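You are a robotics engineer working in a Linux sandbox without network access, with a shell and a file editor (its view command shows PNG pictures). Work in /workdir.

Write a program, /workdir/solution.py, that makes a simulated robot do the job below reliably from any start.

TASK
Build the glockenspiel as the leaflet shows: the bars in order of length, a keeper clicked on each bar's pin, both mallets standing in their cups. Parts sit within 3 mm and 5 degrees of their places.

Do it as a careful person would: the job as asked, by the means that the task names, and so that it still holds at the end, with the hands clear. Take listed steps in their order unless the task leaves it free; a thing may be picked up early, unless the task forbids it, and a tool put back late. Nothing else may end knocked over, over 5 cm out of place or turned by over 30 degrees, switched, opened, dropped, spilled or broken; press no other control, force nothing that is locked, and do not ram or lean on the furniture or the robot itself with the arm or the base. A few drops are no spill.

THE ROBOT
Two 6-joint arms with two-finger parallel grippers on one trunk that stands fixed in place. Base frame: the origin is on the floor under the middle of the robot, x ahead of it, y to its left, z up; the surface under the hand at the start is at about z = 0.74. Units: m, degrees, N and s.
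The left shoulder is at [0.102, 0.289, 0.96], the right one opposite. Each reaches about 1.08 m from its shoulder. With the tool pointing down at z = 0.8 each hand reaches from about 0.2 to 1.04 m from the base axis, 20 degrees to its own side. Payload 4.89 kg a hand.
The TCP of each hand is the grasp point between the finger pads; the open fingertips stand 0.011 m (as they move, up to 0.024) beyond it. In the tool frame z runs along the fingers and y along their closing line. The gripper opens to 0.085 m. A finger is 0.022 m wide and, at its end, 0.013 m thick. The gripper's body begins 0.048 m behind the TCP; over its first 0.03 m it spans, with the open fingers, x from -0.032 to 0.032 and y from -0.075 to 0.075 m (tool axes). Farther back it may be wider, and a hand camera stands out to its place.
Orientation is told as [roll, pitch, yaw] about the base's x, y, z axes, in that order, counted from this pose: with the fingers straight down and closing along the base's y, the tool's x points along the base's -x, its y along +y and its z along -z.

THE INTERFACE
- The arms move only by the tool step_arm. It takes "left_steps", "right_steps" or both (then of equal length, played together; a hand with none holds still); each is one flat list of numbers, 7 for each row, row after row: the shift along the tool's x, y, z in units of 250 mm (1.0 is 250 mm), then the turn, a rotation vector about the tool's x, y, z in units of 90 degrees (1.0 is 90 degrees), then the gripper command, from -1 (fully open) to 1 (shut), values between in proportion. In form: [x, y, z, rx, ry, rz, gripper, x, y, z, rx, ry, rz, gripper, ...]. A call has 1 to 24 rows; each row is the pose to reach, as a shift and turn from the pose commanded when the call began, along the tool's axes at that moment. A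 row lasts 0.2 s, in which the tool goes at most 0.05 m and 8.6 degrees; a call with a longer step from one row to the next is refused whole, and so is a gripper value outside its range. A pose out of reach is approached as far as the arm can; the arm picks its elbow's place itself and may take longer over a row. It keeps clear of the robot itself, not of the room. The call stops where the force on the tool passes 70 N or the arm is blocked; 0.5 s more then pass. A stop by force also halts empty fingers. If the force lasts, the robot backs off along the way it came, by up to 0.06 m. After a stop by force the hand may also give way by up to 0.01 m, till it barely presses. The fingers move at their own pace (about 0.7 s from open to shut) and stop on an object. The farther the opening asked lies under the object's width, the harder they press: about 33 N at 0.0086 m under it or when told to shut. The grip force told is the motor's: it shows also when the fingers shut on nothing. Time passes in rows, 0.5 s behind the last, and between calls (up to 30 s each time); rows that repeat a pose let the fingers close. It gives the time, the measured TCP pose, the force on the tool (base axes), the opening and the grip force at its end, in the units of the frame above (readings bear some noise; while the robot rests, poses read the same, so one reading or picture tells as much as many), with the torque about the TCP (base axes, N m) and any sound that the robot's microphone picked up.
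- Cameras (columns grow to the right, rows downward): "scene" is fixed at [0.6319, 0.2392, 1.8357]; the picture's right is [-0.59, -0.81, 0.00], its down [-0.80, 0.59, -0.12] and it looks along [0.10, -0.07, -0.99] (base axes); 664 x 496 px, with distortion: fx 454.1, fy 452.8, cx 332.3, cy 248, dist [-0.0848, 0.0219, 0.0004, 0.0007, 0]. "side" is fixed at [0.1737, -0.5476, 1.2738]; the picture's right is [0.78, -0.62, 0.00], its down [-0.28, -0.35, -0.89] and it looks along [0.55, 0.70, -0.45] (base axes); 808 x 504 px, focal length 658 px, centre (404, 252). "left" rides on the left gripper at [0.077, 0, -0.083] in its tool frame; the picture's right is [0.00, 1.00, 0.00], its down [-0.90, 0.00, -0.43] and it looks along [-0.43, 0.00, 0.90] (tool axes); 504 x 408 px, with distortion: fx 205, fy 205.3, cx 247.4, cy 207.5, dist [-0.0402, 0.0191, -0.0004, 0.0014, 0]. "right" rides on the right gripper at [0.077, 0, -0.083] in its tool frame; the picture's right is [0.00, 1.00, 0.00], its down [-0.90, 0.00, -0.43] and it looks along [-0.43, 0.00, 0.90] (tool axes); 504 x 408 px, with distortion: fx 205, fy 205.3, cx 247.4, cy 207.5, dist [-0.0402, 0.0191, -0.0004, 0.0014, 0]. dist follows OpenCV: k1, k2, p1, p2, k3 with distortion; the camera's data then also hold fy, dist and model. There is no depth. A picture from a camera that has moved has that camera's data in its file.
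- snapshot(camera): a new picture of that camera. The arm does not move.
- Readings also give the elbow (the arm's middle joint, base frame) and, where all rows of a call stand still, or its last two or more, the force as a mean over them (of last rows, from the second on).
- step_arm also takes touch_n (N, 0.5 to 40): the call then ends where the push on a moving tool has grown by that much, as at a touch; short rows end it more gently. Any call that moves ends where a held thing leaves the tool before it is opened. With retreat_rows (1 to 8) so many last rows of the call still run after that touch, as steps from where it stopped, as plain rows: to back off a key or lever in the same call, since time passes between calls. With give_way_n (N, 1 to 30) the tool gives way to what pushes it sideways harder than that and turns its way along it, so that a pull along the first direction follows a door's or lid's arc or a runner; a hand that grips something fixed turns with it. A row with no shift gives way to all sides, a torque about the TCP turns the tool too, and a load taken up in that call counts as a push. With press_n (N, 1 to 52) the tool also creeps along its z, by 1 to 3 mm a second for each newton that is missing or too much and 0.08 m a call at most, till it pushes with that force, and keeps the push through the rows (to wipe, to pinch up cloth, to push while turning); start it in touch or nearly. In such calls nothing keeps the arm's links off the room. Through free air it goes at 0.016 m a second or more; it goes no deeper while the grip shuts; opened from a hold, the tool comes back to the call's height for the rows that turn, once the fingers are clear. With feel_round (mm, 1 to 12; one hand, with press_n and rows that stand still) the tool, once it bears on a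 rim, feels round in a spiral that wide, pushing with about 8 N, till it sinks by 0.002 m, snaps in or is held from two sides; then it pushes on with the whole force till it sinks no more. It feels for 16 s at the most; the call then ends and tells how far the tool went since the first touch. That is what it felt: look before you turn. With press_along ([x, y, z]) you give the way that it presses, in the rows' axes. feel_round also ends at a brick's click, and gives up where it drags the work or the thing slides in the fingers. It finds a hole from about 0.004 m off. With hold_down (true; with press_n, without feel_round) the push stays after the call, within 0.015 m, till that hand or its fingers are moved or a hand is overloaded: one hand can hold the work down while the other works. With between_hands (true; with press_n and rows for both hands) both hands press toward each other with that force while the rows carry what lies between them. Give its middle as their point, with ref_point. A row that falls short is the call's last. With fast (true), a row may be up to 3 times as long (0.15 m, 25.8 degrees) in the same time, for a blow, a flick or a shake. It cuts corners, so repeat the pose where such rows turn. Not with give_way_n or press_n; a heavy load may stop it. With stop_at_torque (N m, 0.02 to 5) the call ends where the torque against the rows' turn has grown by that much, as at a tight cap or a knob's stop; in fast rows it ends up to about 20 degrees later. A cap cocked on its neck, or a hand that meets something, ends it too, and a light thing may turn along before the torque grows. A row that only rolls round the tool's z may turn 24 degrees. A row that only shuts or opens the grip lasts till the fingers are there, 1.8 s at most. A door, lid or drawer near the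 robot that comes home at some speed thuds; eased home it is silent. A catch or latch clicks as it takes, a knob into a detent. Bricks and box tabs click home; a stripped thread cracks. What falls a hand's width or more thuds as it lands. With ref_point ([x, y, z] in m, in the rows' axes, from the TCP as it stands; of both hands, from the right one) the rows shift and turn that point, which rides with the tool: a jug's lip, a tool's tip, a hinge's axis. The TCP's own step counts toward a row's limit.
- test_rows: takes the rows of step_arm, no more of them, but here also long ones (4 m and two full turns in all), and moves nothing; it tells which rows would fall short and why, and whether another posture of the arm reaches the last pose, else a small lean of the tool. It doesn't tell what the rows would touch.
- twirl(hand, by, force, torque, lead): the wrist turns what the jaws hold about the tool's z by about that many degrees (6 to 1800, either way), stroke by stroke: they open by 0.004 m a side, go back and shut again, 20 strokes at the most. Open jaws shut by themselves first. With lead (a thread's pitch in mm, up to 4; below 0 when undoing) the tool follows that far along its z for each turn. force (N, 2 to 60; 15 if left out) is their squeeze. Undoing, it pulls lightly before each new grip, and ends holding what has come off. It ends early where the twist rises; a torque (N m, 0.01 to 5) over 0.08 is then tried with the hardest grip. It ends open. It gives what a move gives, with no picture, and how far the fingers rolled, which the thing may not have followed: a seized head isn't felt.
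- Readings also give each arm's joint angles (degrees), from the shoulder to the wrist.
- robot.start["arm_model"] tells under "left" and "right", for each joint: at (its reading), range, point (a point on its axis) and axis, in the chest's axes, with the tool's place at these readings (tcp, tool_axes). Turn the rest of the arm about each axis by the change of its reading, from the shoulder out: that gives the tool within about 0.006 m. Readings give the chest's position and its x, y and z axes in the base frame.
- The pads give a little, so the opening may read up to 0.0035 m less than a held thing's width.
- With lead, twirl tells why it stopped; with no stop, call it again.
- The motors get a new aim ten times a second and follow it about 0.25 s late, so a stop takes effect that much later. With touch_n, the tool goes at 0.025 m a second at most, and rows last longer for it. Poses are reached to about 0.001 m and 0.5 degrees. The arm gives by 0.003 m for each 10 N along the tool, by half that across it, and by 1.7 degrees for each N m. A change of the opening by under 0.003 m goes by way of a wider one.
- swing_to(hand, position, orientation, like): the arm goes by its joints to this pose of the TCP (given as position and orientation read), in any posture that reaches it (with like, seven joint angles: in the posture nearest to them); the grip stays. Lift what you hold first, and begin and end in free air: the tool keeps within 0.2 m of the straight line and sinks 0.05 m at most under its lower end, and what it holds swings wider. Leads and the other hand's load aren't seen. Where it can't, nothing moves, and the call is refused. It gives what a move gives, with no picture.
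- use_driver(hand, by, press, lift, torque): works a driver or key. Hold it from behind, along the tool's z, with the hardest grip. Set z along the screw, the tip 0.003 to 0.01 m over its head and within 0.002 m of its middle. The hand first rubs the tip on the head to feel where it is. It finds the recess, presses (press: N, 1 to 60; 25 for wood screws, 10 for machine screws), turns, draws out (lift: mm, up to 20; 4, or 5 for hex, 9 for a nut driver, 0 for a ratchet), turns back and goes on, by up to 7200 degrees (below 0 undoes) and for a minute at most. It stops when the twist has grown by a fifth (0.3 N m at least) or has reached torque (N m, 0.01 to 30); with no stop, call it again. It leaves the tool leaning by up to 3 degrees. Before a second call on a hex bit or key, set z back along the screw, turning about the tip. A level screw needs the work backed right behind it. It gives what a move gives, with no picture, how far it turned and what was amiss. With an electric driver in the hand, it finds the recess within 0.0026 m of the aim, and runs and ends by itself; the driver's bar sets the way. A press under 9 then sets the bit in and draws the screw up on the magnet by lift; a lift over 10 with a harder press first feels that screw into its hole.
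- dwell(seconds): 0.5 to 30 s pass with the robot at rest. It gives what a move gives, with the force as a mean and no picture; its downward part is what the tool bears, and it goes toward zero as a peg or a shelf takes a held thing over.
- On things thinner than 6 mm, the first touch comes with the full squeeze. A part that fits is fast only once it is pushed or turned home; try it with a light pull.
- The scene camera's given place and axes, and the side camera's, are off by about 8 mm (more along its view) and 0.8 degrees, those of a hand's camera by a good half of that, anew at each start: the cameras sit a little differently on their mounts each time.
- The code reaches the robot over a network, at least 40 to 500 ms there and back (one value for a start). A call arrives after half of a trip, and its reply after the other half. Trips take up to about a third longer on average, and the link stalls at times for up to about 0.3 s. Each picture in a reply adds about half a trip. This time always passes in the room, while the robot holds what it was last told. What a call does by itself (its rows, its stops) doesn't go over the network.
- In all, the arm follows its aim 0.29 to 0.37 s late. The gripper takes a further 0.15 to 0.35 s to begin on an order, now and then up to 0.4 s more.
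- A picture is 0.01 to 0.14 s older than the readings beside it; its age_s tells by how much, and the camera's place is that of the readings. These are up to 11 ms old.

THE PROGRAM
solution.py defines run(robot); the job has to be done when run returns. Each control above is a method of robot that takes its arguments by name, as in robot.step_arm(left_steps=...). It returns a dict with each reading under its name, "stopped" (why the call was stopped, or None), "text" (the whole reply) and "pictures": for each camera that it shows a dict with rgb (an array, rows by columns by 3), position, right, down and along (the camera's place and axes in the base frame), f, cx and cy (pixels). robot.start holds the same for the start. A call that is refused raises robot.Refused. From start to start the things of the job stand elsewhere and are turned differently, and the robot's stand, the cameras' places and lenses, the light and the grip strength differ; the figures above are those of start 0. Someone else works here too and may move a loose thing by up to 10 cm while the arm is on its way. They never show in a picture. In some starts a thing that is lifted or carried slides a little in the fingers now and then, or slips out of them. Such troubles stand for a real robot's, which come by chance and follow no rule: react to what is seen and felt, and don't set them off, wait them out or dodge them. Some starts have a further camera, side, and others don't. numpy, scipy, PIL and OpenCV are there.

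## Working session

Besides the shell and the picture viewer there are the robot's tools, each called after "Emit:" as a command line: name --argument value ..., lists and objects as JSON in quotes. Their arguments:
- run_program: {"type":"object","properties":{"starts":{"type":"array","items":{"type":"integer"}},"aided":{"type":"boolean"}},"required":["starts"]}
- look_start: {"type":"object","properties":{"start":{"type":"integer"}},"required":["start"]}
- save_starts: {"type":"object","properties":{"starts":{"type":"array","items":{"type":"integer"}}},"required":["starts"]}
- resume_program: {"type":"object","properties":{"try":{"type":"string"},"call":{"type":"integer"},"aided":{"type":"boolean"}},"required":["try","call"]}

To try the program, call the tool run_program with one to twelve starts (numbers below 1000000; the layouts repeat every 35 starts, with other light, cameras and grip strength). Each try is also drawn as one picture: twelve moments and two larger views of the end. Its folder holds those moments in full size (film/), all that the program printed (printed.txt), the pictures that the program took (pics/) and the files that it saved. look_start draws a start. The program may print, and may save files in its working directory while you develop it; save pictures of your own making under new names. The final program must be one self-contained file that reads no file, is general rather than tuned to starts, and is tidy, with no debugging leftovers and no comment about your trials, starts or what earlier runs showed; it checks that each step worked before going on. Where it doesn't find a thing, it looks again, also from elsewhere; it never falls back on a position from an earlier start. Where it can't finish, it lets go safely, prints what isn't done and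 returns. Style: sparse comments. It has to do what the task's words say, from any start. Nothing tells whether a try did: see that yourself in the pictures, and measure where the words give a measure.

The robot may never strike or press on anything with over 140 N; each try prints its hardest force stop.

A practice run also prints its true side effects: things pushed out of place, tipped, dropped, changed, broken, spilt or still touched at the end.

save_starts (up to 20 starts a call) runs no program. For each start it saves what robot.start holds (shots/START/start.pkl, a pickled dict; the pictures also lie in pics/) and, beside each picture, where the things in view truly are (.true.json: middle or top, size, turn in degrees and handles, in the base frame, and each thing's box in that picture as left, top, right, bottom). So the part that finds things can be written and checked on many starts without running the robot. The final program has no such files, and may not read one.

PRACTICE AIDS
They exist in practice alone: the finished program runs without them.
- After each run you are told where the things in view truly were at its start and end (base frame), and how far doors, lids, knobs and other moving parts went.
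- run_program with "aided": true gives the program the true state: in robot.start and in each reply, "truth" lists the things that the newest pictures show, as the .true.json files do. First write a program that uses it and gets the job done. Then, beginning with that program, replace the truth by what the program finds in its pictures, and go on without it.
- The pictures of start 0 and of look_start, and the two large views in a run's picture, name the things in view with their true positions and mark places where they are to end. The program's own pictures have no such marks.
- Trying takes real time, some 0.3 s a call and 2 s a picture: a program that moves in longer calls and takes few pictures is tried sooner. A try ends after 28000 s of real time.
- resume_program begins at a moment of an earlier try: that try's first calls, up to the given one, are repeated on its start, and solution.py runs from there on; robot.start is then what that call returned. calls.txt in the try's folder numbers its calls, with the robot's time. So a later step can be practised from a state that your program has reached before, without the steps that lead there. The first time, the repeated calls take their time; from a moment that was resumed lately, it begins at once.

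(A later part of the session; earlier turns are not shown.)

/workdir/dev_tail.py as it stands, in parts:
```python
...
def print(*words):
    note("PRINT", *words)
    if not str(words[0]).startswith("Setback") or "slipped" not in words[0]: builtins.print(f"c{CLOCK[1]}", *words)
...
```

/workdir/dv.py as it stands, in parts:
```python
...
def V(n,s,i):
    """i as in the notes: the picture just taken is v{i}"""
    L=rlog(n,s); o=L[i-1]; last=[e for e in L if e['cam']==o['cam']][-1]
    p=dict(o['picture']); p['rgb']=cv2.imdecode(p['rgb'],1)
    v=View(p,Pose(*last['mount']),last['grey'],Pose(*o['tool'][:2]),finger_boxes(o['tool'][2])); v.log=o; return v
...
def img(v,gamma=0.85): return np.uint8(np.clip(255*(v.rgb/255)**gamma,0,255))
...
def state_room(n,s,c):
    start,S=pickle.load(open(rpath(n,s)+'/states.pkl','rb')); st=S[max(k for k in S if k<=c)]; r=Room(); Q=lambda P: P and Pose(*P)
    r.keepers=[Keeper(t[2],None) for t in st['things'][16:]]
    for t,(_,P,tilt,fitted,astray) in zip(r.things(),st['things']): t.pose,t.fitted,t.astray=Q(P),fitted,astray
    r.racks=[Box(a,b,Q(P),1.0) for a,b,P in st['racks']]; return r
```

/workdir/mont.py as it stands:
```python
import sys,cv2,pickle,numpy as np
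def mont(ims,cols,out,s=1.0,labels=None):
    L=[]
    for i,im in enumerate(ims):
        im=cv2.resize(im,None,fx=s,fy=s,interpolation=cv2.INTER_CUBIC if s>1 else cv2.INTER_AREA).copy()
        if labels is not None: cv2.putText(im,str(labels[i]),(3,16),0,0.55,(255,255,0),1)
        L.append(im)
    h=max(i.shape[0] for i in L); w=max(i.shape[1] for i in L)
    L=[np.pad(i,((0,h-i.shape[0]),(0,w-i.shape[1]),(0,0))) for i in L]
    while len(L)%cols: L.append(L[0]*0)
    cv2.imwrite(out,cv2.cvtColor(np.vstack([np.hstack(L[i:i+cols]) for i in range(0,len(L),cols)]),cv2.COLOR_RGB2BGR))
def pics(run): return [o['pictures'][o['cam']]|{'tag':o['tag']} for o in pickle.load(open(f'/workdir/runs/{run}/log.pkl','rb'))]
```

Emit:
run_program --starts '[53,48,46,20,21,22,23,24,25,26,28,29]' --aided true

```text
start 53: the program ran to its end; ended at 1126 s after 521 calls; force stops 0; side effects: none; picture: runs/029_start53/film.png
truly, at the start (base frame, m): glockenspiel frame middle [0.642, 0.248, 0.772], turned -90.0 degrees; red felt rail middle [0.78, 0.225, 0.767], turned -90.0 degrees; green felt rail middle [0.833, 0.225, 0.762], turned -90.0 degrees; red note bar middle [0.66, -0.129, 0.764], turned -90.0 degrees; orange note bar middle [0.66, -0.015, 0.764], turned -90.0 degrees; yellow note bar middle [0.66, -0.186, 0.764], turned -90.0 degrees; green note bar middle [0.66, -0.072, 0.764], turned -90.0 degrees; teal note bar middle [0.838, -0.072, 0.764], turned -90.0 degrees; blue note bar middle [0.838, -0.186, 0.764], turned -90.0 degrees; purple note bar middle [0.838, -0.015, 0.764], turned -90.0 degrees; white note bar middle [0.838, -0.129, 0.764], turned -90.0 degrees; mallet middle [0.741, -0.247, 0.767], turned -90.0 degrees; mallet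 middle [0.741, -0.297, 0.767], turned -90.0 degrees; bar keeper middle [0.959, 0.355, 0.746], turned -89.0 degrees; bar keeper middle [0.929, 0.347, 0.746], turned -90.0 degrees; bar keeper middle [0.731, 0.132, 0.758], turned 170.0 degrees
truly, at the end (base frame, m): glockenspiel frame middle [0.642, 0.248, 0.772], turned -90.0 degrees; red felt rail middle [0.682, 0.266, 0.797], turned -93.0 degrees; green felt rail middle [0.602, 0.267, 0.792], turned -86.0 degrees; red note bar middle [0.642, 0.383, 0.799], turned -90.0 degrees; orange note bar middle [0.641, 0.349, 0.799], turned -91.0 degrees; yellow note bar middle [0.64, 0.316, 0.799], turned -91.0 degrees; green note bar middle [0.641, 0.283, 0.799], turned -90.0 degrees; teal note bar middle [0.642, 0.25, 0.799], turned -91.0 degrees; blue note bar middle [0.642, 0.218, 0.799], turned -91.0 degrees; purple note bar middle [0.643, 0.184, 0.799], turned -90.0 degrees; white note bar middle [0.642, 0.151, 0.799], turned -90.0 degrees; mallet middle [0.613, 0.086, 0.862], turned -40.0 degrees; mallet middle [0.674, 0.086, 0.862], turned -64.0 degrees; bar keeper middle [0.679, 0.217, 0.81], turned 1.0 degrees; bar keeper middle [0.681, 0.25, 0.81], turned -17.0 degrees; bar keeper middle [0.686, 0.349, 0.81], turned -99.0 degrees
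c37 Setback: the red rail is not where it was.
c425 Setback: the fingers met something at the keeper.
c435 Setback: the fingers met something at the keeper.
c521 The glockenspiel is built.

start 48: the program ran to its end; ended at 1021 s after 475 calls; force stops 0; side effects: none; picture: runs/029_start48/film.png
truly, at the start (base frame, m): glockenspiel frame middle [0.655, 0.271, 0.772], turned -90.0 degrees; red felt rail middle [0.78, 0.275, 0.767], turned -90.0 degrees; green felt rail middle [0.833, 0.275, 0.762], turned -90.0 degrees; red note bar middle [0.66, -0.079, 0.764], turned -90.0 degrees; orange note bar middle [0.66, 0.035, 0.764], turned -90.0 degrees; yellow note bar middle [0.66, -0.136, 0.764], turned -90.0 degrees; green note bar middle [0.66, -0.022, 0.764], turned -90.0 degrees; teal note bar middle [0.838, -0.022, 0.764], turned -90.0 degrees; blue note bar middle [0.838, -0.136, 0.764], turned -90.0 degrees; purple note bar middle [0.838, 0.035, 0.764], turned -90.0 degrees; white note bar middle [0.838, -0.079, 0.764], turned -90.0 degrees; mallet middle [0.741, -0.197, 0.767], turned -90.0 degrees; mallet middle [0.741, -0.247, 0.767], turned -90.0 degrees; bar keeper middle [0.891, 0.354, 0.758], turned 88.0 degrees; bar keeper middle [1.002, 0.336, 0.746], turned -173.0 degrees; bar keeper middle [0.952, 0.413, 0.746], turned -169.0 degrees
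truly, at the end (base frame, m): glockenspiel frame middle [0.652, 0.27, 0.772], turned -91.0 degrees; red felt rail middle [0.692, 0.288, 0.797], turned -94.0 degrees; green felt rail middle [0.612, 0.29, 0.792], turned -87.0 degrees; red note bar middle [0.654, 0.405, 0.799], turned -91.0 degrees; orange note bar middle [0.654, 0.372, 0.799], turned -91.0 degrees; yellow note bar middle [0.654, 0.339, 0.799], turned -91.0 degrees; green note bar middle [0.653, 0.305, 0.799], turned -91.0 degrees; teal note bar middle [0.653, 0.273, 0.799], turned -91.0 degrees; blue note bar middle [0.653, 0.24, 0.799], turned -91.0 degrees; purple note bar middle [0.652, 0.207, 0.799], turned -92.0 degrees; white note bar middle [0.652, 0.173, 0.799], turned -91.0 degrees; mallet middle [0.68, 0.108, 0.862], turned -62.0 degrees; mallet middle [0.625, 0.107, 0.862], turned -62.0 degrees; bar keeper middle [0.698, 0.37, 0.81], turned 177.0 degrees; bar keeper middle [0.696, 0.337, 0.81], turned -68.0 degrees; bar keeper middle [0.691, 0.272, 0.81], turned -79.0 degrees
c427 Setback: there is no clear way for the left hand.
c427 Setback: there is no clear way for the left hand.
c427 Setback: there is no clear way for the left hand.
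c427 Setback: there is no clear way for the left hand.
c427 Setback: there is no clear way for the left hand.
c427 Setback: there is no clear way for the left hand.
c427 Setback: there is no clear way for the left hand.
c427 Setback: there is no clear way for the left hand.
c427 Setback: there is no clear way for the left hand.
c427 Setback: there is no clear way for the left hand.
c427 Setback: there is no clear way for the left hand.
c437 Setback: the mallet has moved.
c444 Setback: the mallet has moved.
c454 Setback: the fingers met something at the mallet.
c475 Not done: stand mallet 2 in its cup.

start 46: the program ran to its end; ended at 1006 s after 484 calls; force stops 0; side effects: none; picture: runs/029_start46/film.png
truly, at the start (base frame, m): glockenspiel frame middle [0.655, 0.271, 0.772], turned -90.0 degrees; red felt rail middle [0.78, 0.275, 0.767], turned -90.0 degrees; green felt rail middle [0.833, 0.275, 0.762], turned -90.0 degrees; red note bar middle [0.66, -0.079, 0.764], turned -90.0 degrees; orange note bar middle [0.66, 0.035, 0.764], turned -90.0 degrees; yellow note bar middle [0.66, -0.136, 0.764], turned -90.0 degrees; green note bar middle [0.66, -0.022, 0.764], turned -90.0 degrees; teal note bar middle [0.838, -0.022, 0.764], turned -90.0 degrees; blue note bar middle [0.838, -0.136, 0.764], turned -90.0 degrees; purple note bar middle [0.838, 0.035, 0.764], turned -90.0 degrees; white note bar middle [0.838, -0.079, 0.764], turned -90.0 degrees; mallet middle [0.741, -0.197, 0.767], turned -90.0 degrees; mallet middle [0.741, -0.247, 0.767], turned -90.0 degrees; bar keeper middle [0.986, 0.366, 0.746], turned -34.0 degrees; bar keeper middle [0.903, 0.152, 0.758], turned 168.0 degrees; bar keeper middle [0.932,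 -0.021, 0.746], turned 65.0 degrees
truly, at the end (base frame, m): glockenspiel frame middle [0.655, 0.271, 0.772], turned -90.0 degrees; red felt rail middle [0.695, 0.289, 0.797], turned -94.0 degrees; green felt rail middle [0.616, 0.29, 0.792], turned -87.0 degrees; red note bar middle [0.656, 0.405, 0.799], turned -91.0 degrees; orange note bar middle [0.655, 0.373, 0.799], turned -91.0 degrees; yellow note bar middle [0.655, 0.339, 0.799], turned -91.0 degrees; green note bar middle [0.656, 0.305, 0.799], turned -91.0 degrees; teal note bar middle [0.655, 0.273, 0.799], turned -91.0 degrees; blue note bar middle [0.654, 0.24, 0.799], turned -91.0 degrees; purple note bar middle [0.654, 0.207, 0.799], turned -91.0 degrees; white note bar middle [0.655, 0.174, 0.799], turned -90.0 degrees; mallet middle [0.685, 0.108, 0.862], turned -67.0 degrees; mallet middle [0.625, 0.109, 0.862], turned -65.0 degrees; bar keeper middle [0.69, 0.207, 0.81], turned 56.0 degrees; bar keeper middle [0.696, 0.305, 0.81], turned -105.0 degrees; bar keeper middle [0.692, 0.24, 0.81], turned 170.0 degrees
c308 Setback: the keeper is not where it was.
c315 Setback: the keeper is not where it was.
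c322 Setback: the keeper is not where it was.
c329 Setback: the keeper is not where it was.
c336 Setback: the keeper is not where it was.
c343 Setback: the keeper is not where it was.
c350 Setback: the keeper is not where it was.
c357 Setback: the keeper is not where it was.
c364 Setback: the keeper is not where it was.
c389 Setback: the keeper is not where it was.
c396 Setback: the keeper is not where it was.
c445 Setback: the keeper is not where it was.
c484 Not done: click a keeper on the white bar.

start 20: the program ran to its end; ended at 779 s after 397 calls; force stops 0; side effects: none; picture: runs/029_start20/film.png
truly, at the start (base frame, m): glockenspiel frame middle [0.655, 0.271, 0.772], turned -90.0 degrees; red felt rail middle [0.78, 0.275, 0.767], turned -90.0 degrees; green felt rail middle [0.833, 0.275, 0.762], turned -90.0 degrees; red note bar middle [0.66, -0.079, 0.764], turned -90.0 degrees; orange note bar middle [0.66, 0.035, 0.764], turned -90.0 degrees; yellow note bar middle [0.66, -0.136, 0.764], turned -90.0 degrees; green note bar middle [0.66, -0.022, 0.764], turned -90.0 degrees; teal note bar middle [0.838, -0.022, 0.764], turned -90.0 degrees; blue note bar middle [0.838, -0.136, 0.764], turned -90.0 degrees; purple note bar middle [0.838, 0.035, 0.764], turned -90.0 degrees; white note bar middle [0.838, -0.079, 0.764], turned -90.0 degrees; mallet middle [0.741, -0.197, 0.767], turned -90.0 degrees; mallet middle [0.741, -0.247, 0.767], turned -90.0 degrees; bar keeper middle [0.957, 0.411, 0.746], turned 45.0 degrees; bar keeper middle [0.912, 0.463, 0.758], turned 159.0 degrees; bar keeper middle [0.936, 0.258, 0.746], turned -35.0 degrees
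truly, at the end (base frame, m): glockenspiel frame middle [0.655, 0.271, 0.772], turned -90.0 degrees; red felt rail middle [0.695, 0.289, 0.797], turned -93.0 degrees; green felt rail middle [0.615, 0.29, 0.792], turned -87.0 degrees; red note bar middle [0.656, 0.405, 0.799], turned -91.0 degrees; orange note bar middle [0.655, 0.372, 0.799], turned -91.0 degrees; yellow note bar middle [0.656, 0.34, 0.799], turned -91.0 degrees; green note bar middle [0.655, 0.306, 0.799], turned -91.0 degrees; teal note bar middle [0.655, 0.273, 0.799], turned -90.0 degrees; blue note bar middle [0.656, 0.241, 0.799], turned -91.0 degrees; purple note bar middle [0.655, 0.208, 0.799], turned -91.0 degrees; white note bar middle [0.655, 0.174, 0.799], turned -91.0 degrees; mallet middle [0.685, 0.109, 0.862], turned -66.0 degrees; mallet middle [0.625, 0.109, 0.862], turned -39.0 degrees; bar keeper middle [0.692, 0.24, 0.81], turned 135.0 degrees; bar keeper middle [0.688, 0.174, 0.81], turned -36.0 degrees; bar keeper middle [0.698, 0.339, 0.81], turned 55.0 degrees
c397 The glockenspiel is built.

start 21: the program ran to its end; ended at 1230 s after 580 calls; force stops 0; side effects: none; picture: runs/029_start21/film.png
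truly, at the start (base frame, m): glockenspiel frame middle [0.655, 0.371, 0.772], turned -90.0 degrees; red felt rail middle [0.78, 0.375, 0.767], turned -90.0 degrees; green felt rail middle [0.852, 0.338, 0.762], turned -89.0 degrees; red note bar middle [0.66, 0.021, 0.764], turned -90.0 degrees; orange note bar middle [0.66, 0.135, 0.764], turned -90.0 degrees; yellow note bar middle [0.66, -0.036, 0.764], turned -90.0 degrees; green note bar middle [0.66, 0.078, 0.764], turned -90.0 degrees; teal note bar middle [0.838, 0.078, 0.764], turned -90.0 degrees; blue note bar middle [0.838, -0.036, 0.764], turned -90.0 degrees; purple note bar middle [0.838, 0.135, 0.764], turned -90.0 degrees; white note bar middle [0.838, 0.021, 0.764], turned -90.0 degrees; mallet middle [0.741, -0.097, 0.767], turned -90.0 degrees; mallet middle [0.741, -0.147, 0.767], turned -90.0 degrees; bar keeper middle [0.987, 0.492, 0.746], turned -125.0 degrees; bar keeper middle [0.927, 0.565, 0.746], turned -155.0 degrees; bar keeper middle [0.912, 0.185, 0.758], turned -48.0 degrees
truly, at the end (base frame, m): glockenspiel frame middle [0.655, 0.371, 0.772], turned -90.0 degrees; red felt rail middle [0.695, 0.389, 0.797], turned -93.0 degrees; green felt rail middle [0.615, 0.39, 0.792], turned -87.0 degrees; red note bar middle [0.655, 0.505, 0.799], turned -91.0 degrees; orange note bar middle [0.655, 0.472, 0.799], turned -90.0 degrees; yellow note bar middle [0.655, 0.439, 0.799], turned -90.0 degrees; green note bar middle [0.655, 0.406, 0.799], turned -90.0 degrees; teal note bar middle [0.654, 0.373, 0.799], turned -90.0 degrees; blue note bar middle [0.654, 0.341, 0.799], turned -91.0 degrees; purple note bar middle [0.654, 0.307, 0.799], turned -90.0 degrees; white note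 bar middle [0.654, 0.274, 0.799], turned -90.0 degrees; mallet middle [0.685, 0.209, 0.862], turned -64.0 degrees; mallet middle [0.625, 0.209, 0.862], turned -64.0 degrees; bar keeper middle [0.692, 0.34, 0.81], turned -34.0 degrees; bar keeper middle [0.928, 0.563, 0.746], turned -156.0 degrees; bar keeper middle [0.702, 0.505, 0.81], turned 18.0 degrees
c308 Setback: the keeper is not where it was.
c338 Setback: the fingers met something at the keeper.
c347 Setback: the fingers met something at the keeper.
c352 Setback: the left hand was stopped on its way.
c361 Setback: the fingers met something at the keeper.
c370 Setback: the fingers met something at the keeper.
c379 Setback: the fingers met something at the keeper.
c392 Setback: the keeper is stuck.
c401 Setback: the left hand was stopped on its way.
c406 Setback: the left hand was stopped on its way.
c456 Setback: no hand gets at a keeper.
c538 Setback: the left hand was stopped on its way.
c541 Setback: the left hand was stopped on its way.
c580 Not done: click a keeper on the white bar.

start 22: the program ran to its end; ended at 1005 s after 424 calls; force stops 0; side effects: none; picture: runs/029_start22/film.png
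truly, at the start (base frame, m): glockenspiel frame middle [0.655, 0.271, 0.772], turned -90.0 degrees; red felt rail middle [0.78, 0.275, 0.767], turned -90.0 degrees; green felt rail middle [0.833, 0.275, 0.762], turned -90.0 degrees; red note bar middle [0.66, -0.079, 0.764], turned -90.0 degrees; orange note bar middle [0.66, 0.035, 0.764], turned -90.0 degrees; yellow note bar middle [0.66, -0.136, 0.764], turned -90.0 degrees; green note bar middle [0.66, -0.022, 0.764], turned -90.0 degrees; teal note bar middle [0.838, -0.022, 0.764], turned -90.0 degrees; blue note bar middle [0.838, -0.136, 0.764], turned -90.0 degrees; purple note bar middle [0.838, 0.035, 0.764], turned -90.0 degrees; white note bar middle [0.838, -0.079, 0.764], turned -90.0 degrees; mallet middle [0.741, -0.197, 0.767], turned -90.0 degrees; mallet middle [0.741, -0.247, 0.767], turned -90.0 degrees; bar keeper middle [0.979, 0.397, 0.746], turned -116.0 degrees; bar keeper middle [0.987, 0.435, 0.746], turned 174.0 degrees; bar keeper middle [0.879, 0.391, 0.758], turned -69.0 degrees
truly, at the end (base frame, m): glockenspiel frame middle [0.655, 0.27, 0.772], turned -90.0 degrees; red felt rail middle [0.694, 0.288, 0.797], turned -94.0 degrees; green felt rail middle [0.614, 0.289, 0.792], turned -87.0 degrees; red note bar middle [0.655, 0.405, 0.799], turned -91.0 degrees; orange note bar middle [0.655, 0.371, 0.799], turned -91.0 degrees; yellow note bar middle [0.654, 0.339, 0.799], turned -91.0 degrees; green note bar middle [0.654, 0.306, 0.799], turned -91.0 degrees; teal note bar middle [0.654, 0.273, 0.799], turned -90.0 degrees; blue note bar middle [0.653, 0.24, 0.799], turned -91.0 degrees; purple note bar middle [0.653, 0.206, 0.799], turned -91.0 degrees; white note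 bar middle [0.653, 0.173, 0.799], turned -91.0 degrees; mallet middle [0.684, 0.108, 0.862], turned -65.0 degrees; mallet middle [0.624, 0.108, 0.862], turned -39.0 degrees; bar keeper middle [0.691, 0.239, 0.81], turned -26.0 degrees; bar keeper middle [0.687, 0.173, 0.81], turned 145.0 degrees; bar keeper middle [0.693, 0.272, 0.81], turned 21.0 degrees
c424 The glockenspiel is built.

start 23: the program ran to its end; ended at 1286 s after 541 calls; force stops 0; side effects: none; picture: runs/029_start23/film.png
truly, at the start (base frame, m): glockenspiel frame middle [0.655, 0.271, 0.772], turned -90.0 degrees; red felt rail middle [0.78, 0.275, 0.767], turned -90.0 degrees; green felt rail middle [0.833, 0.275, 0.762], turned -90.0 degrees; red note bar middle [0.66, -0.079, 0.764], turned -90.0 degrees; orange note bar middle [0.66, 0.035, 0.764], turned -90.0 degrees; yellow note bar middle [0.66, -0.136, 0.764], turned -90.0 degrees; green note bar middle [0.66, -0.022, 0.764], turned -90.0 degrees; teal note bar middle [0.838, -0.022, 0.764], turned -90.0 degrees; blue note bar middle [0.838, -0.136, 0.764], turned -90.0 degrees; purple note bar middle [0.838, 0.035, 0.764], turned -90.0 degrees; white note bar middle [0.838, -0.079, 0.764], turned -90.0 degrees; mallet middle [0.741, -0.197, 0.767], turned -90.0 degrees; mallet middle [0.741, -0.247, 0.767], turned -90.0 degrees; bar keeper middle [0.826, 0.467, 0.758], turned 168.0 degrees; bar keeper middle [0.744, 0.389, 0.758], turned 118.0 degrees; bar keeper middle [0.929, 0.157, 0.746], turned 3.0 degrees
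truly, at the end (base frame, m): glockenspiel frame middle [0.655, 0.271, 0.772], turned -90.0 degrees; red felt rail middle [0.695, 0.289, 0.797], turned -93.0 degrees; green felt rail middle [0.616, 0.29, 0.792], turned -87.0 degrees; red note bar middle [0.656, 0.406, 0.799], turned -90.0 degrees; orange note bar middle [0.655, 0.372, 0.799], turned -90.0 degrees; yellow note bar middle [0.655, 0.339, 0.799], turned -90.0 degrees; green note bar middle [0.656, 0.306, 0.799], turned -90.0 degrees; teal note bar middle [0.655, 0.274, 0.799], turned -90.0 degrees; blue note bar middle [0.655, 0.24, 0.799], turned -90.0 degrees; purple note bar middle [0.654, 0.207, 0.799], turned -91.0 degrees; white note bar middle [0.654, 0.174, 0.799], turned -90.0 degrees; mallet middle [0.685, 0.109, 0.862], turned -65.0 degrees; mallet middle [0.625, 0.108, 0.862], turned -65.0 degrees; bar keeper middle [0.692, 0.24, 0.81], turned -175.0 degrees; bar keeper middle [0.744, 0.389, 0.758], turned 120.0 degrees; bar keeper middle [0.698, 0.339, 0.81], turned 93.0 degrees
c324 Setback: the fingers missed the keeper.
c328 Setback: the left hand does not reach [0.8  0.41 0.83].
c332 Setback: the left hand does not reach [0.79 0.38 0.82].
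c337 Setback: the left hand does not reach [0.79 0.38 0.82].
c341 Setback: the left hand does not reach [0.79 0.38 0.83].
c380 Setback: the left hand does not reach [0.79 0.4  0.82].
c384 Setback: the left hand does not reach [0.79 0.4  0.82].
c389 Setback: the left hand does not reach [0.79 0.4  0.82].
c393 Setback: the left hand does not reach [0.79 0.4  0.82].
c442 Setback: the left hand does not reach [0.79 0.38 0.82].
c446 Setback: the left hand does not reach [0.79 0.38 0.82].
c450 Setback: the left hand does not reach [0.79 0.38 0.82].
c455 Setback: the left hand does not reach [0.79 0.4  0.82].
c486 Setback: the left hand does not reach [0.79 0.4  0.82].
c490 Setback: the left hand does not reach [0.79 0.38 0.83].
c495 Setback: the left hand does not reach [0.79 0.4  0.82].
c500 Setback: the left hand does not reach [0.79 0.4  0.82].
c541 Not done: click a keeper on the white bar.

start 24: the program ran to its end; ended at 663 s after 359 calls; force stops 0; side effects: none; picture: runs/029_start24/film.png
truly, at the start (base frame, m): glockenspiel frame middle [0.705, 0.271, 0.772], turned -90.0 degrees; red felt rail middle [0.836, 0.326, 0.767], turned -84.0 degrees; green felt rail middle [0.883, 0.275, 0.762], turned -90.0 degrees; red note bar middle [0.71, -0.079, 0.764], turned -90.0 degrees; orange note bar middle [0.71, 0.035, 0.764], turned -90.0 degrees; yellow note bar middle [0.71, -0.136, 0.764], turned -90.0 degrees; green note bar middle [0.71, -0.022, 0.764], turned -90.0 degrees; teal note bar middle [0.888, -0.022, 0.764], turned -90.0 degrees; blue note bar middle [0.888, -0.136, 0.764], turned -90.0 degrees; purple note bar middle [0.888, 0.035, 0.764], turned -90.0 degrees; white note bar middle [0.888, -0.079, 0.764], turned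 -90.0 degrees; mallet middle [0.791, -0.197, 0.767], turned -90.0 degrees; mallet middle [0.791, -0.247, 0.767], turned -90.0 degrees; bar keeper middle [1.002, 0.322, 0.746], turned 105.0 degrees; bar keeper middle [0.958, 0.264, 0.758], turned -69.0 degrees; bar keeper middle [0.917, 0.086, 0.758], turned -11.0 degrees
truly, at the end (base frame, m): glockenspiel frame middle [0.705, 0.271, 0.772], turned -90.0 degrees; red felt rail middle [0.744, 0.29, 0.797], turned -93.0 degrees; green felt rail middle [0.665, 0.29, 0.792], turned -87.0 degrees; red note bar middle [0.705, 0.406, 0.799], turned -90.0 degrees; orange note bar middle [0.705, 0.373, 0.799], turned -89.0 degrees; yellow note bar middle [0.704, 0.339, 0.799], turned -90.0 degrees; green note bar middle [0.705, 0.306, 0.799], turned -90.0 degrees; teal note bar middle [0.705, 0.273, 0.799], turned -90.0 degrees; blue note bar middle [0.705, 0.241, 0.799], turned -90.0 degrees; purple note bar middle [0.705, 0.208, 0.799], turned -90.0 degrees; white note bar middle [0.705, 0.175, 0.799], turned -90.0 degrees; mallet middle [0.735, 0.109, 0.862], turned -40.0 degrees; mallet middle [0.674, 0.109, 0.862], turned -63.0 degrees; bar keeper middle [0.739, 0.207, 0.81], turned -165.0 degrees; bar keeper middle [0.745, 0.306, 0.81], turned 20.0 degrees; bar keeper middle [0.747, 0.339, 0.81], turned 78.0 degrees
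c359 The glockenspiel is built.

start 25: the program ran to its end; ended at 758 s after 394 calls; force stops 0; side effects: none; picture: runs/029_start25/film.png
truly, at the start (base frame, m): glockenspiel frame middle [0.655, 0.271, 0.772], turned -90.0 degrees; red felt rail middle [0.78, 0.275, 0.767], turned -90.0 degrees; green felt rail middle [0.833, 0.275, 0.762], turned -90.0 degrees; red note bar middle [0.66, -0.079, 0.764], turned -90.0 degrees; orange note bar middle [0.66, 0.035, 0.764], turned -90.0 degrees; yellow note bar middle [0.66, -0.136, 0.764], turned -90.0 degrees; green note bar middle [0.66, -0.022, 0.764], turned -90.0 degrees; teal note bar middle [0.838, -0.022, 0.764], turned -90.0 degrees; blue note bar middle [0.838, -0.136, 0.764], turned -90.0 degrees; purple note bar middle [0.838, 0.035, 0.764], turned -90.0 degrees; white note bar middle [0.838, -0.079, 0.764], turned -90.0 degrees; mallet middle [0.741, -0.197, 0.767], turned -90.0 degrees; mallet middle [0.741, -0.247, 0.767], turned -90.0 degrees; bar keeper middle [0.905, 0.125, 0.758], turned -9.0 degrees; bar keeper middle [0.93, 0.424, 0.746], turned -118.0 degrees; bar keeper middle [0.967, 0.351, 0.746], turned 130.0 degrees
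truly, at the end (base frame, m): glockenspiel frame middle [0.655, 0.271, 0.772], turned -90.0 degrees; red felt rail middle [0.695, 0.289, 0.797], turned -94.0 degrees; green felt rail middle [0.615, 0.289, 0.792], turned -86.0 degrees; red note bar middle [0.655, 0.405, 0.799], turned -90.0 degrees; orange note bar middle [0.656, 0.372, 0.799], turned -90.0 degrees; yellow note bar middle [0.656, 0.338, 0.799], turned -90.0 degrees; green note bar middle [0.655, 0.306, 0.799], turned -90.0 degrees; teal note bar middle [0.656, 0.273, 0.799], turned -90.0 degrees; blue note bar middle [0.655, 0.24, 0.799], turned -90.0 degrees; purple note bar middle [0.655, 0.207, 0.799], turned -90.0 degrees; white note bar middle [0.655, 0.174, 0.799], turned -90.0 degrees; mallet middle [0.624, 0.109, 0.862], turned -65.0 degrees; mallet middle [0.685, 0.108, 0.862], turned -65.0 degrees; bar keeper middle [0.701, 0.371, 0.81], turned 77.0 degrees; bar keeper middle [0.69, 0.206, 0.81], turned 2.0 degrees; bar keeper middle [0.692, 0.239, 0.81], turned -133.0 degrees
c277 Setback: the keeper is not where it was.
c394 The glockenspiel is built.

start 26: the program ran to its end; ended at 841 s after 408 calls; force stops 0; side effects: none; picture: runs/029_start26/film.png
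truly, at the start (base frame, m): glockenspiel frame middle [0.655, 0.221, 0.772], turned -90.0 degrees; red felt rail middle [0.78, 0.225, 0.767], turned -90.0 degrees; green felt rail middle [0.842, 0.274, 0.762], turned -93.0 degrees; red note bar middle [0.66, -0.129, 0.764], turned -90.0 degrees; orange note bar middle [0.66, -0.015, 0.764], turned -90.0 degrees; yellow note bar middle [0.66, -0.186, 0.764], turned -90.0 degrees; green note bar middle [0.66, -0.072, 0.764], turned -90.0 degrees; teal note bar middle [0.838, -0.072, 0.764], turned -90.0 degrees; blue note bar middle [0.838, -0.186, 0.764], turned -90.0 degrees; purple note bar middle [0.838, -0.015, 0.764], turned -90.0 degrees; white note bar middle [0.838, -0.129, 0.764], turned -90.0 degrees; mallet middle [0.741, -0.247, 0.767], turned -90.0 degrees; mallet middle [0.741, -0.297, 0.767], turned -90.0 degrees; bar keeper middle [0.93, 0.181, 0.746], turned 10.0 degrees; bar keeper middle [0.925, 0.36, 0.746], turned 82.0 degrees; bar keeper middle [0.751, 0.274, 0.758], turned 180.0 degrees
truly, at the end (base frame, m): glockenspiel frame middle [0.655, 0.22, 0.772], turned -90.0 degrees; red felt rail middle [0.694, 0.239, 0.797], turned -94.0 degrees; green felt rail middle [0.615, 0.239, 0.792], turned -87.0 degrees; red note bar middle [0.654, 0.354, 0.799], turned -90.0 degrees; orange note bar middle [0.654, 0.322, 0.799], turned -90.0 degrees; yellow note bar middle [0.655, 0.288, 0.799], turned -90.0 degrees; green note bar middle [0.654, 0.257, 0.799], turned -90.0 degrees; teal note bar middle [0.654, 0.224, 0.799], turned -91.0 degrees; blue note bar middle [0.655, 0.19, 0.799], turned -90.0 degrees; purple note bar middle [0.654, 0.157, 0.799], turned -90.0 degrees; white note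 bar middle [0.653, 0.124, 0.799], turned -90.0 degrees; mallet middle [0.624, 0.058, 0.862], turned -68.0 degrees; mallet middle [0.684, 0.059, 0.862], turned -65.0 degrees; bar keeper middle [0.695, 0.255, 0.81], turned 101.0 degrees; bar keeper middle [0.691, 0.189, 0.81], turned 34.0 degrees; bar keeper middle [0.699, 0.321, 0.81], turned -90.0 degrees
c52 Setback: the green rail is not where it was.
c408 The glockenspiel is built.

start 28: the program ran to its end; ended at 249 s after 94 calls; force stops 0; side effects: none; picture: runs/029_start28/film.png
truly, at the start (base frame, m): glockenspiel frame middle [0.641, 0.243, 0.772], turned -95.0 degrees; red felt rail middle [0.78, 0.225, 0.767], turned -90.0 degrees; green felt rail middle [0.833, 0.225, 0.762], turned -90.0 degrees; red note bar middle [0.66, -0.129, 0.764], turned -90.0 degrees; orange note bar middle [0.66, -0.015, 0.764], turned -90.0 degrees; yellow note bar middle [0.66, -0.186, 0.764], turned -90.0 degrees; green note bar middle [0.66, -0.072, 0.764], turned -90.0 degrees; teal note bar middle [0.838, -0.072, 0.764], turned -90.0 degrees; blue note bar middle [0.838, -0.186, 0.764], turned -90.0 degrees; purple note bar middle [0.838, -0.015, 0.764], turned -90.0 degrees; white note bar middle [0.838, -0.129, 0.764], turned -90.0 degrees; mallet middle [0.741, -0.247, 0.767], turned -90.0 degrees; mallet middle [0.741, -0.297, 0.767], turned -90.0 degrees; bar keeper middle [0.863, 0.366, 0.758], turned 160.0 degrees; bar keeper middle [1.006, 0.32, 0.746], turned -15.0 degrees; bar keeper middle [0.837, 0.41, 0.758], turned 3.0 degrees
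truly, at the end (base frame, m): glockenspiel frame middle [0.641, 0.243, 0.772], turned -95.0 degrees; red felt rail middle [0.813, 0.267, 0.767], turned -90.0 degrees; green felt rail middle [0.833, 0.225, 0.762], turned -90.0 degrees; red note bar middle [0.66, -0.129, 0.764], turned -90.0 degrees; orange note bar middle [0.66, -0.015, 0.764], turned -90.0 degrees; yellow note bar middle [0.66, -0.186, 0.764], turned -90.0 degrees; green note bar middle [0.66, -0.072, 0.764], turned -90.0 degrees; teal note bar middle [0.838, -0.072, 0.764], turned -90.0 degrees; blue note bar middle [0.838, -0.186, 0.764], turned -90.0 degrees; purple note bar middle [0.838, -0.015, 0.764], turned -90.0 degrees; white note bar middle [0.838, -0.129, 0.764], turned -90.0 degrees; mallet middle [0.657, 0.079, 0.862], turned -95.0 degrees; mallet middle [0.597, 0.084, 0.862], turned -95.0 degrees; bar keeper middle [0.863, 0.366, 0.758], turned 160.0 degrees; bar keeper middle [1.006, 0.32, 0.746], turned -15.0 degrees; bar keeper middle [0.837, 0.41, 0.758], turned 3.0 degrees
c38 Setback: the red rail is not where it was.
c50 Setback: no hand gets at the green rail.
c50 Setback: no hand gets at the green rail.
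c50 Setback: no hand gets at the green rail.
c50 Setback: no hand gets at the green rail.
c50 Setback: no hand gets at the green rail.
c50 Setback: no hand gets at the green rail.
c50 Setback: no hand gets at the green rail.
c50 Setback: no hand gets at the green rail.
c50 Setback: no hand gets at the green rail.
c50 Setback: no hand gets at the green rail.
c50 Setback: no hand gets at the green rail.
c56 Setback: no hand gets at the red rail.
c56 Setback: no hand gets at the red rail.
c56 Setback: no hand gets at the red rail.
c56 Setback: no hand gets at the red rail.
c56 Setback: no hand gets at the red rail.
c56 Setback: no hand gets at the red rail.
c56 Setback: no hand gets at the red rail.
c56 Setback: no hand gets at the red rail.
c56 Setback: no hand gets at the red rail.
c56 Setback: no hand gets at the red rail.
c56 Setback: no hand gets at the red rail.
c56 Setback: no hand gets at the red rail.
c94 Not done: mount the red rail; mount the green rail; lay the red bar; lay the orange bar; lay the yellow bar; lay the green bar; lay the teal bar; lay the blue bar; lay the purple bar; lay the white bar; click a keeper on the red bar; click a keeper on the orange bar; click a keeper on the yellow bar; click a keeper on the green bar; click a keeper on the teal bar; click a keeper on the blue bar; click a keeper on the purple bar; click a keeper on the white bar.

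start 29: the program ran to its end; ended at 667 s after 369 calls; force stops 0; side effects: none; picture: runs/029_start29/film.png
truly, at the start (base frame, m): glockenspiel frame middle [0.655, 0.321, 0.772], turned -90.0 degrees; red felt rail middle [0.78, 0.325, 0.767], turned -90.0 degrees; green felt rail middle [0.833, 0.325, 0.762], turned -90.0 degrees; red note bar middle [0.66, -0.029, 0.764], turned -90.0 degrees; orange note bar middle [0.66, 0.085, 0.764], turned -90.0 degrees; yellow note bar middle [0.66, -0.086, 0.764], turned -90.0 degrees; green note bar middle [0.66, 0.028, 0.764], turned -90.0 degrees; teal note bar middle [0.838, 0.028, 0.764], turned -90.0 degrees; blue note bar middle [0.838, -0.086, 0.764], turned -90.0 degrees; purple note bar middle [0.838, 0.085, 0.764], turned -90.0 degrees; white note bar middle [0.838, -0.029, 0.764], turned -90.0 degrees; mallet middle [0.741, -0.147, 0.767], turned -90.0 degrees; mallet middle [0.741, -0.197, 0.767], turned -90.0 degrees; bar keeper middle [0.886, 0.246, 0.758], turned -91.0 degrees; bar keeper middle [0.964, 0.399, 0.746], turned -40.0 degrees; bar keeper middle [0.744, 0.269, 0.758], turned -66.0 degrees
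truly, at the end (base frame, m): glockenspiel frame middle [0.655, 0.321, 0.772], turned -90.0 degrees; red felt rail middle [0.695, 0.339, 0.797], turned -94.0 degrees; green felt rail middle [0.615, 0.34, 0.792], turned -87.0 degrees; red note bar middle [0.655, 0.455, 0.799], turned -90.0 degrees; orange note bar middle [0.654, 0.421, 0.799], turned -91.0 degrees; yellow note bar middle [0.655, 0.389, 0.799], turned -91.0 degrees; green note bar middle [0.655, 0.356, 0.799], turned -90.0 degrees; teal note bar middle [0.654, 0.323, 0.799], turned -90.0 degrees; blue note bar middle [0.654, 0.291, 0.799], turned -91.0 degrees; purple note bar middle [0.654, 0.256, 0.799], turned -90.0 degrees; white note bar middle [0.654, 0.224, 0.799], turned -90.0 degrees; mallet middle [0.625, 0.159, 0.862], turned -40.0 degrees; mallet middle [0.685, 0.158, 0.862], turned -65.0 degrees; bar keeper middle [0.698, 0.389, 0.81], turned -1.0 degrees; bar keeper middle [0.694, 0.323, 0.81], turned 50.0 degrees; bar keeper middle [0.7, 0.422, 0.81], turned 25.0 degrees
c369 The glockenspiel is built.
```

```bash
cd /workdir; sed -n 1,22p runs/029_start28/notes.txt | cut -c1-200; cat > t13.py <<'EOF'
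from dv import *
ims=[img(V(29,28,i)) for i in (17,18,19,20,21,22)]
mont(ims,3,'my/a.png',1)
r=state_room(29,28,50); print([(t.name,t.pose) for t in r.rails+r.keepers])
EOF
python3 t13.py
```

```text
c18 t34 v8 calibrated right [54 0.1428 [0. 0. 0. 0. 0. 0.]] [-0.44  0.96  0.9 ]
c35 t72 v16 calibrated left [41 0.1472 [0. 0. 0. 0. 0. 0.]] [-0.47  1.22 -0.45]
c35 t72 v16 survey [] 8
c35 t72 v16 state mount_rail [0]
c35 t72 v16 plan red rail left 0 <[-41.4   0.   28.3] [ 0. 10.  0.]v>
c38 t94 v17 PRINT Setback: the red rail is not where it was.
c38 t94 v17 state mount_rail [0]
c50 t119 v23 found red rail 0 <[813.1 268.4 752. ] [-90.1   0.    0. ]> 0.8341 
c50 t119 v23 PRINT Setback: no hand gets at the green rail.
c50 t119 v23 state mount_rail [0]
c50 t119 v23 PRINT Setback: no hand gets at the green rail.
c50 t119 v23 state mount_rail [0]
c50 t119 v23 PRINT Setback: no hand gets at the green rail.
c50 t119 v23 state mount_rail [0]
c50 t119 v23 PRINT Setback: no hand gets at the green rail.
c50 t119 v23 state mount_rail [0]
c50 t119 v23 PRINT Setback: no hand gets at the green rail.
c50 t119 v23 state mount_rail [0]
c50 t119 v23 PRINT Setback: no hand gets at the green rail.
c50 t119 v23 state mount_rail [0]
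c50 t119 v23 PRINT Setback: no hand gets at the green rail.
c50 t119 v23 state mount_rail [0]
[('red rail', <[813.1 268.4 752. ] [89.9  0.   0. ]>), ('green rail', <[832.4 225.9 752. ] [-90.   0.   0.]>), ('keeper', <[836.7 411.2 758. ] [0. 0. 0.]>), ('keeper', <[862.7 367.2 758. ] [0. 0. 0.]>), ('keeper', <[862.5 298.6 758. ] [0. 0. 0.]>), ('keeper', <[896.  285.5 758. ] [0. 0. 0.]>), ('keeper', <[ 891.2 -237.7  758. ] [0. 0. 0.]>), ('keeper', <[965.  377.1 746. ] [0. 0. 0.]>), ('keeper', <[925.3  51.9 746. ] [0. 0. 0.]>), ('keeper', <[1004.4  321.6  746. ] [0. 0. 0.]>)]
```

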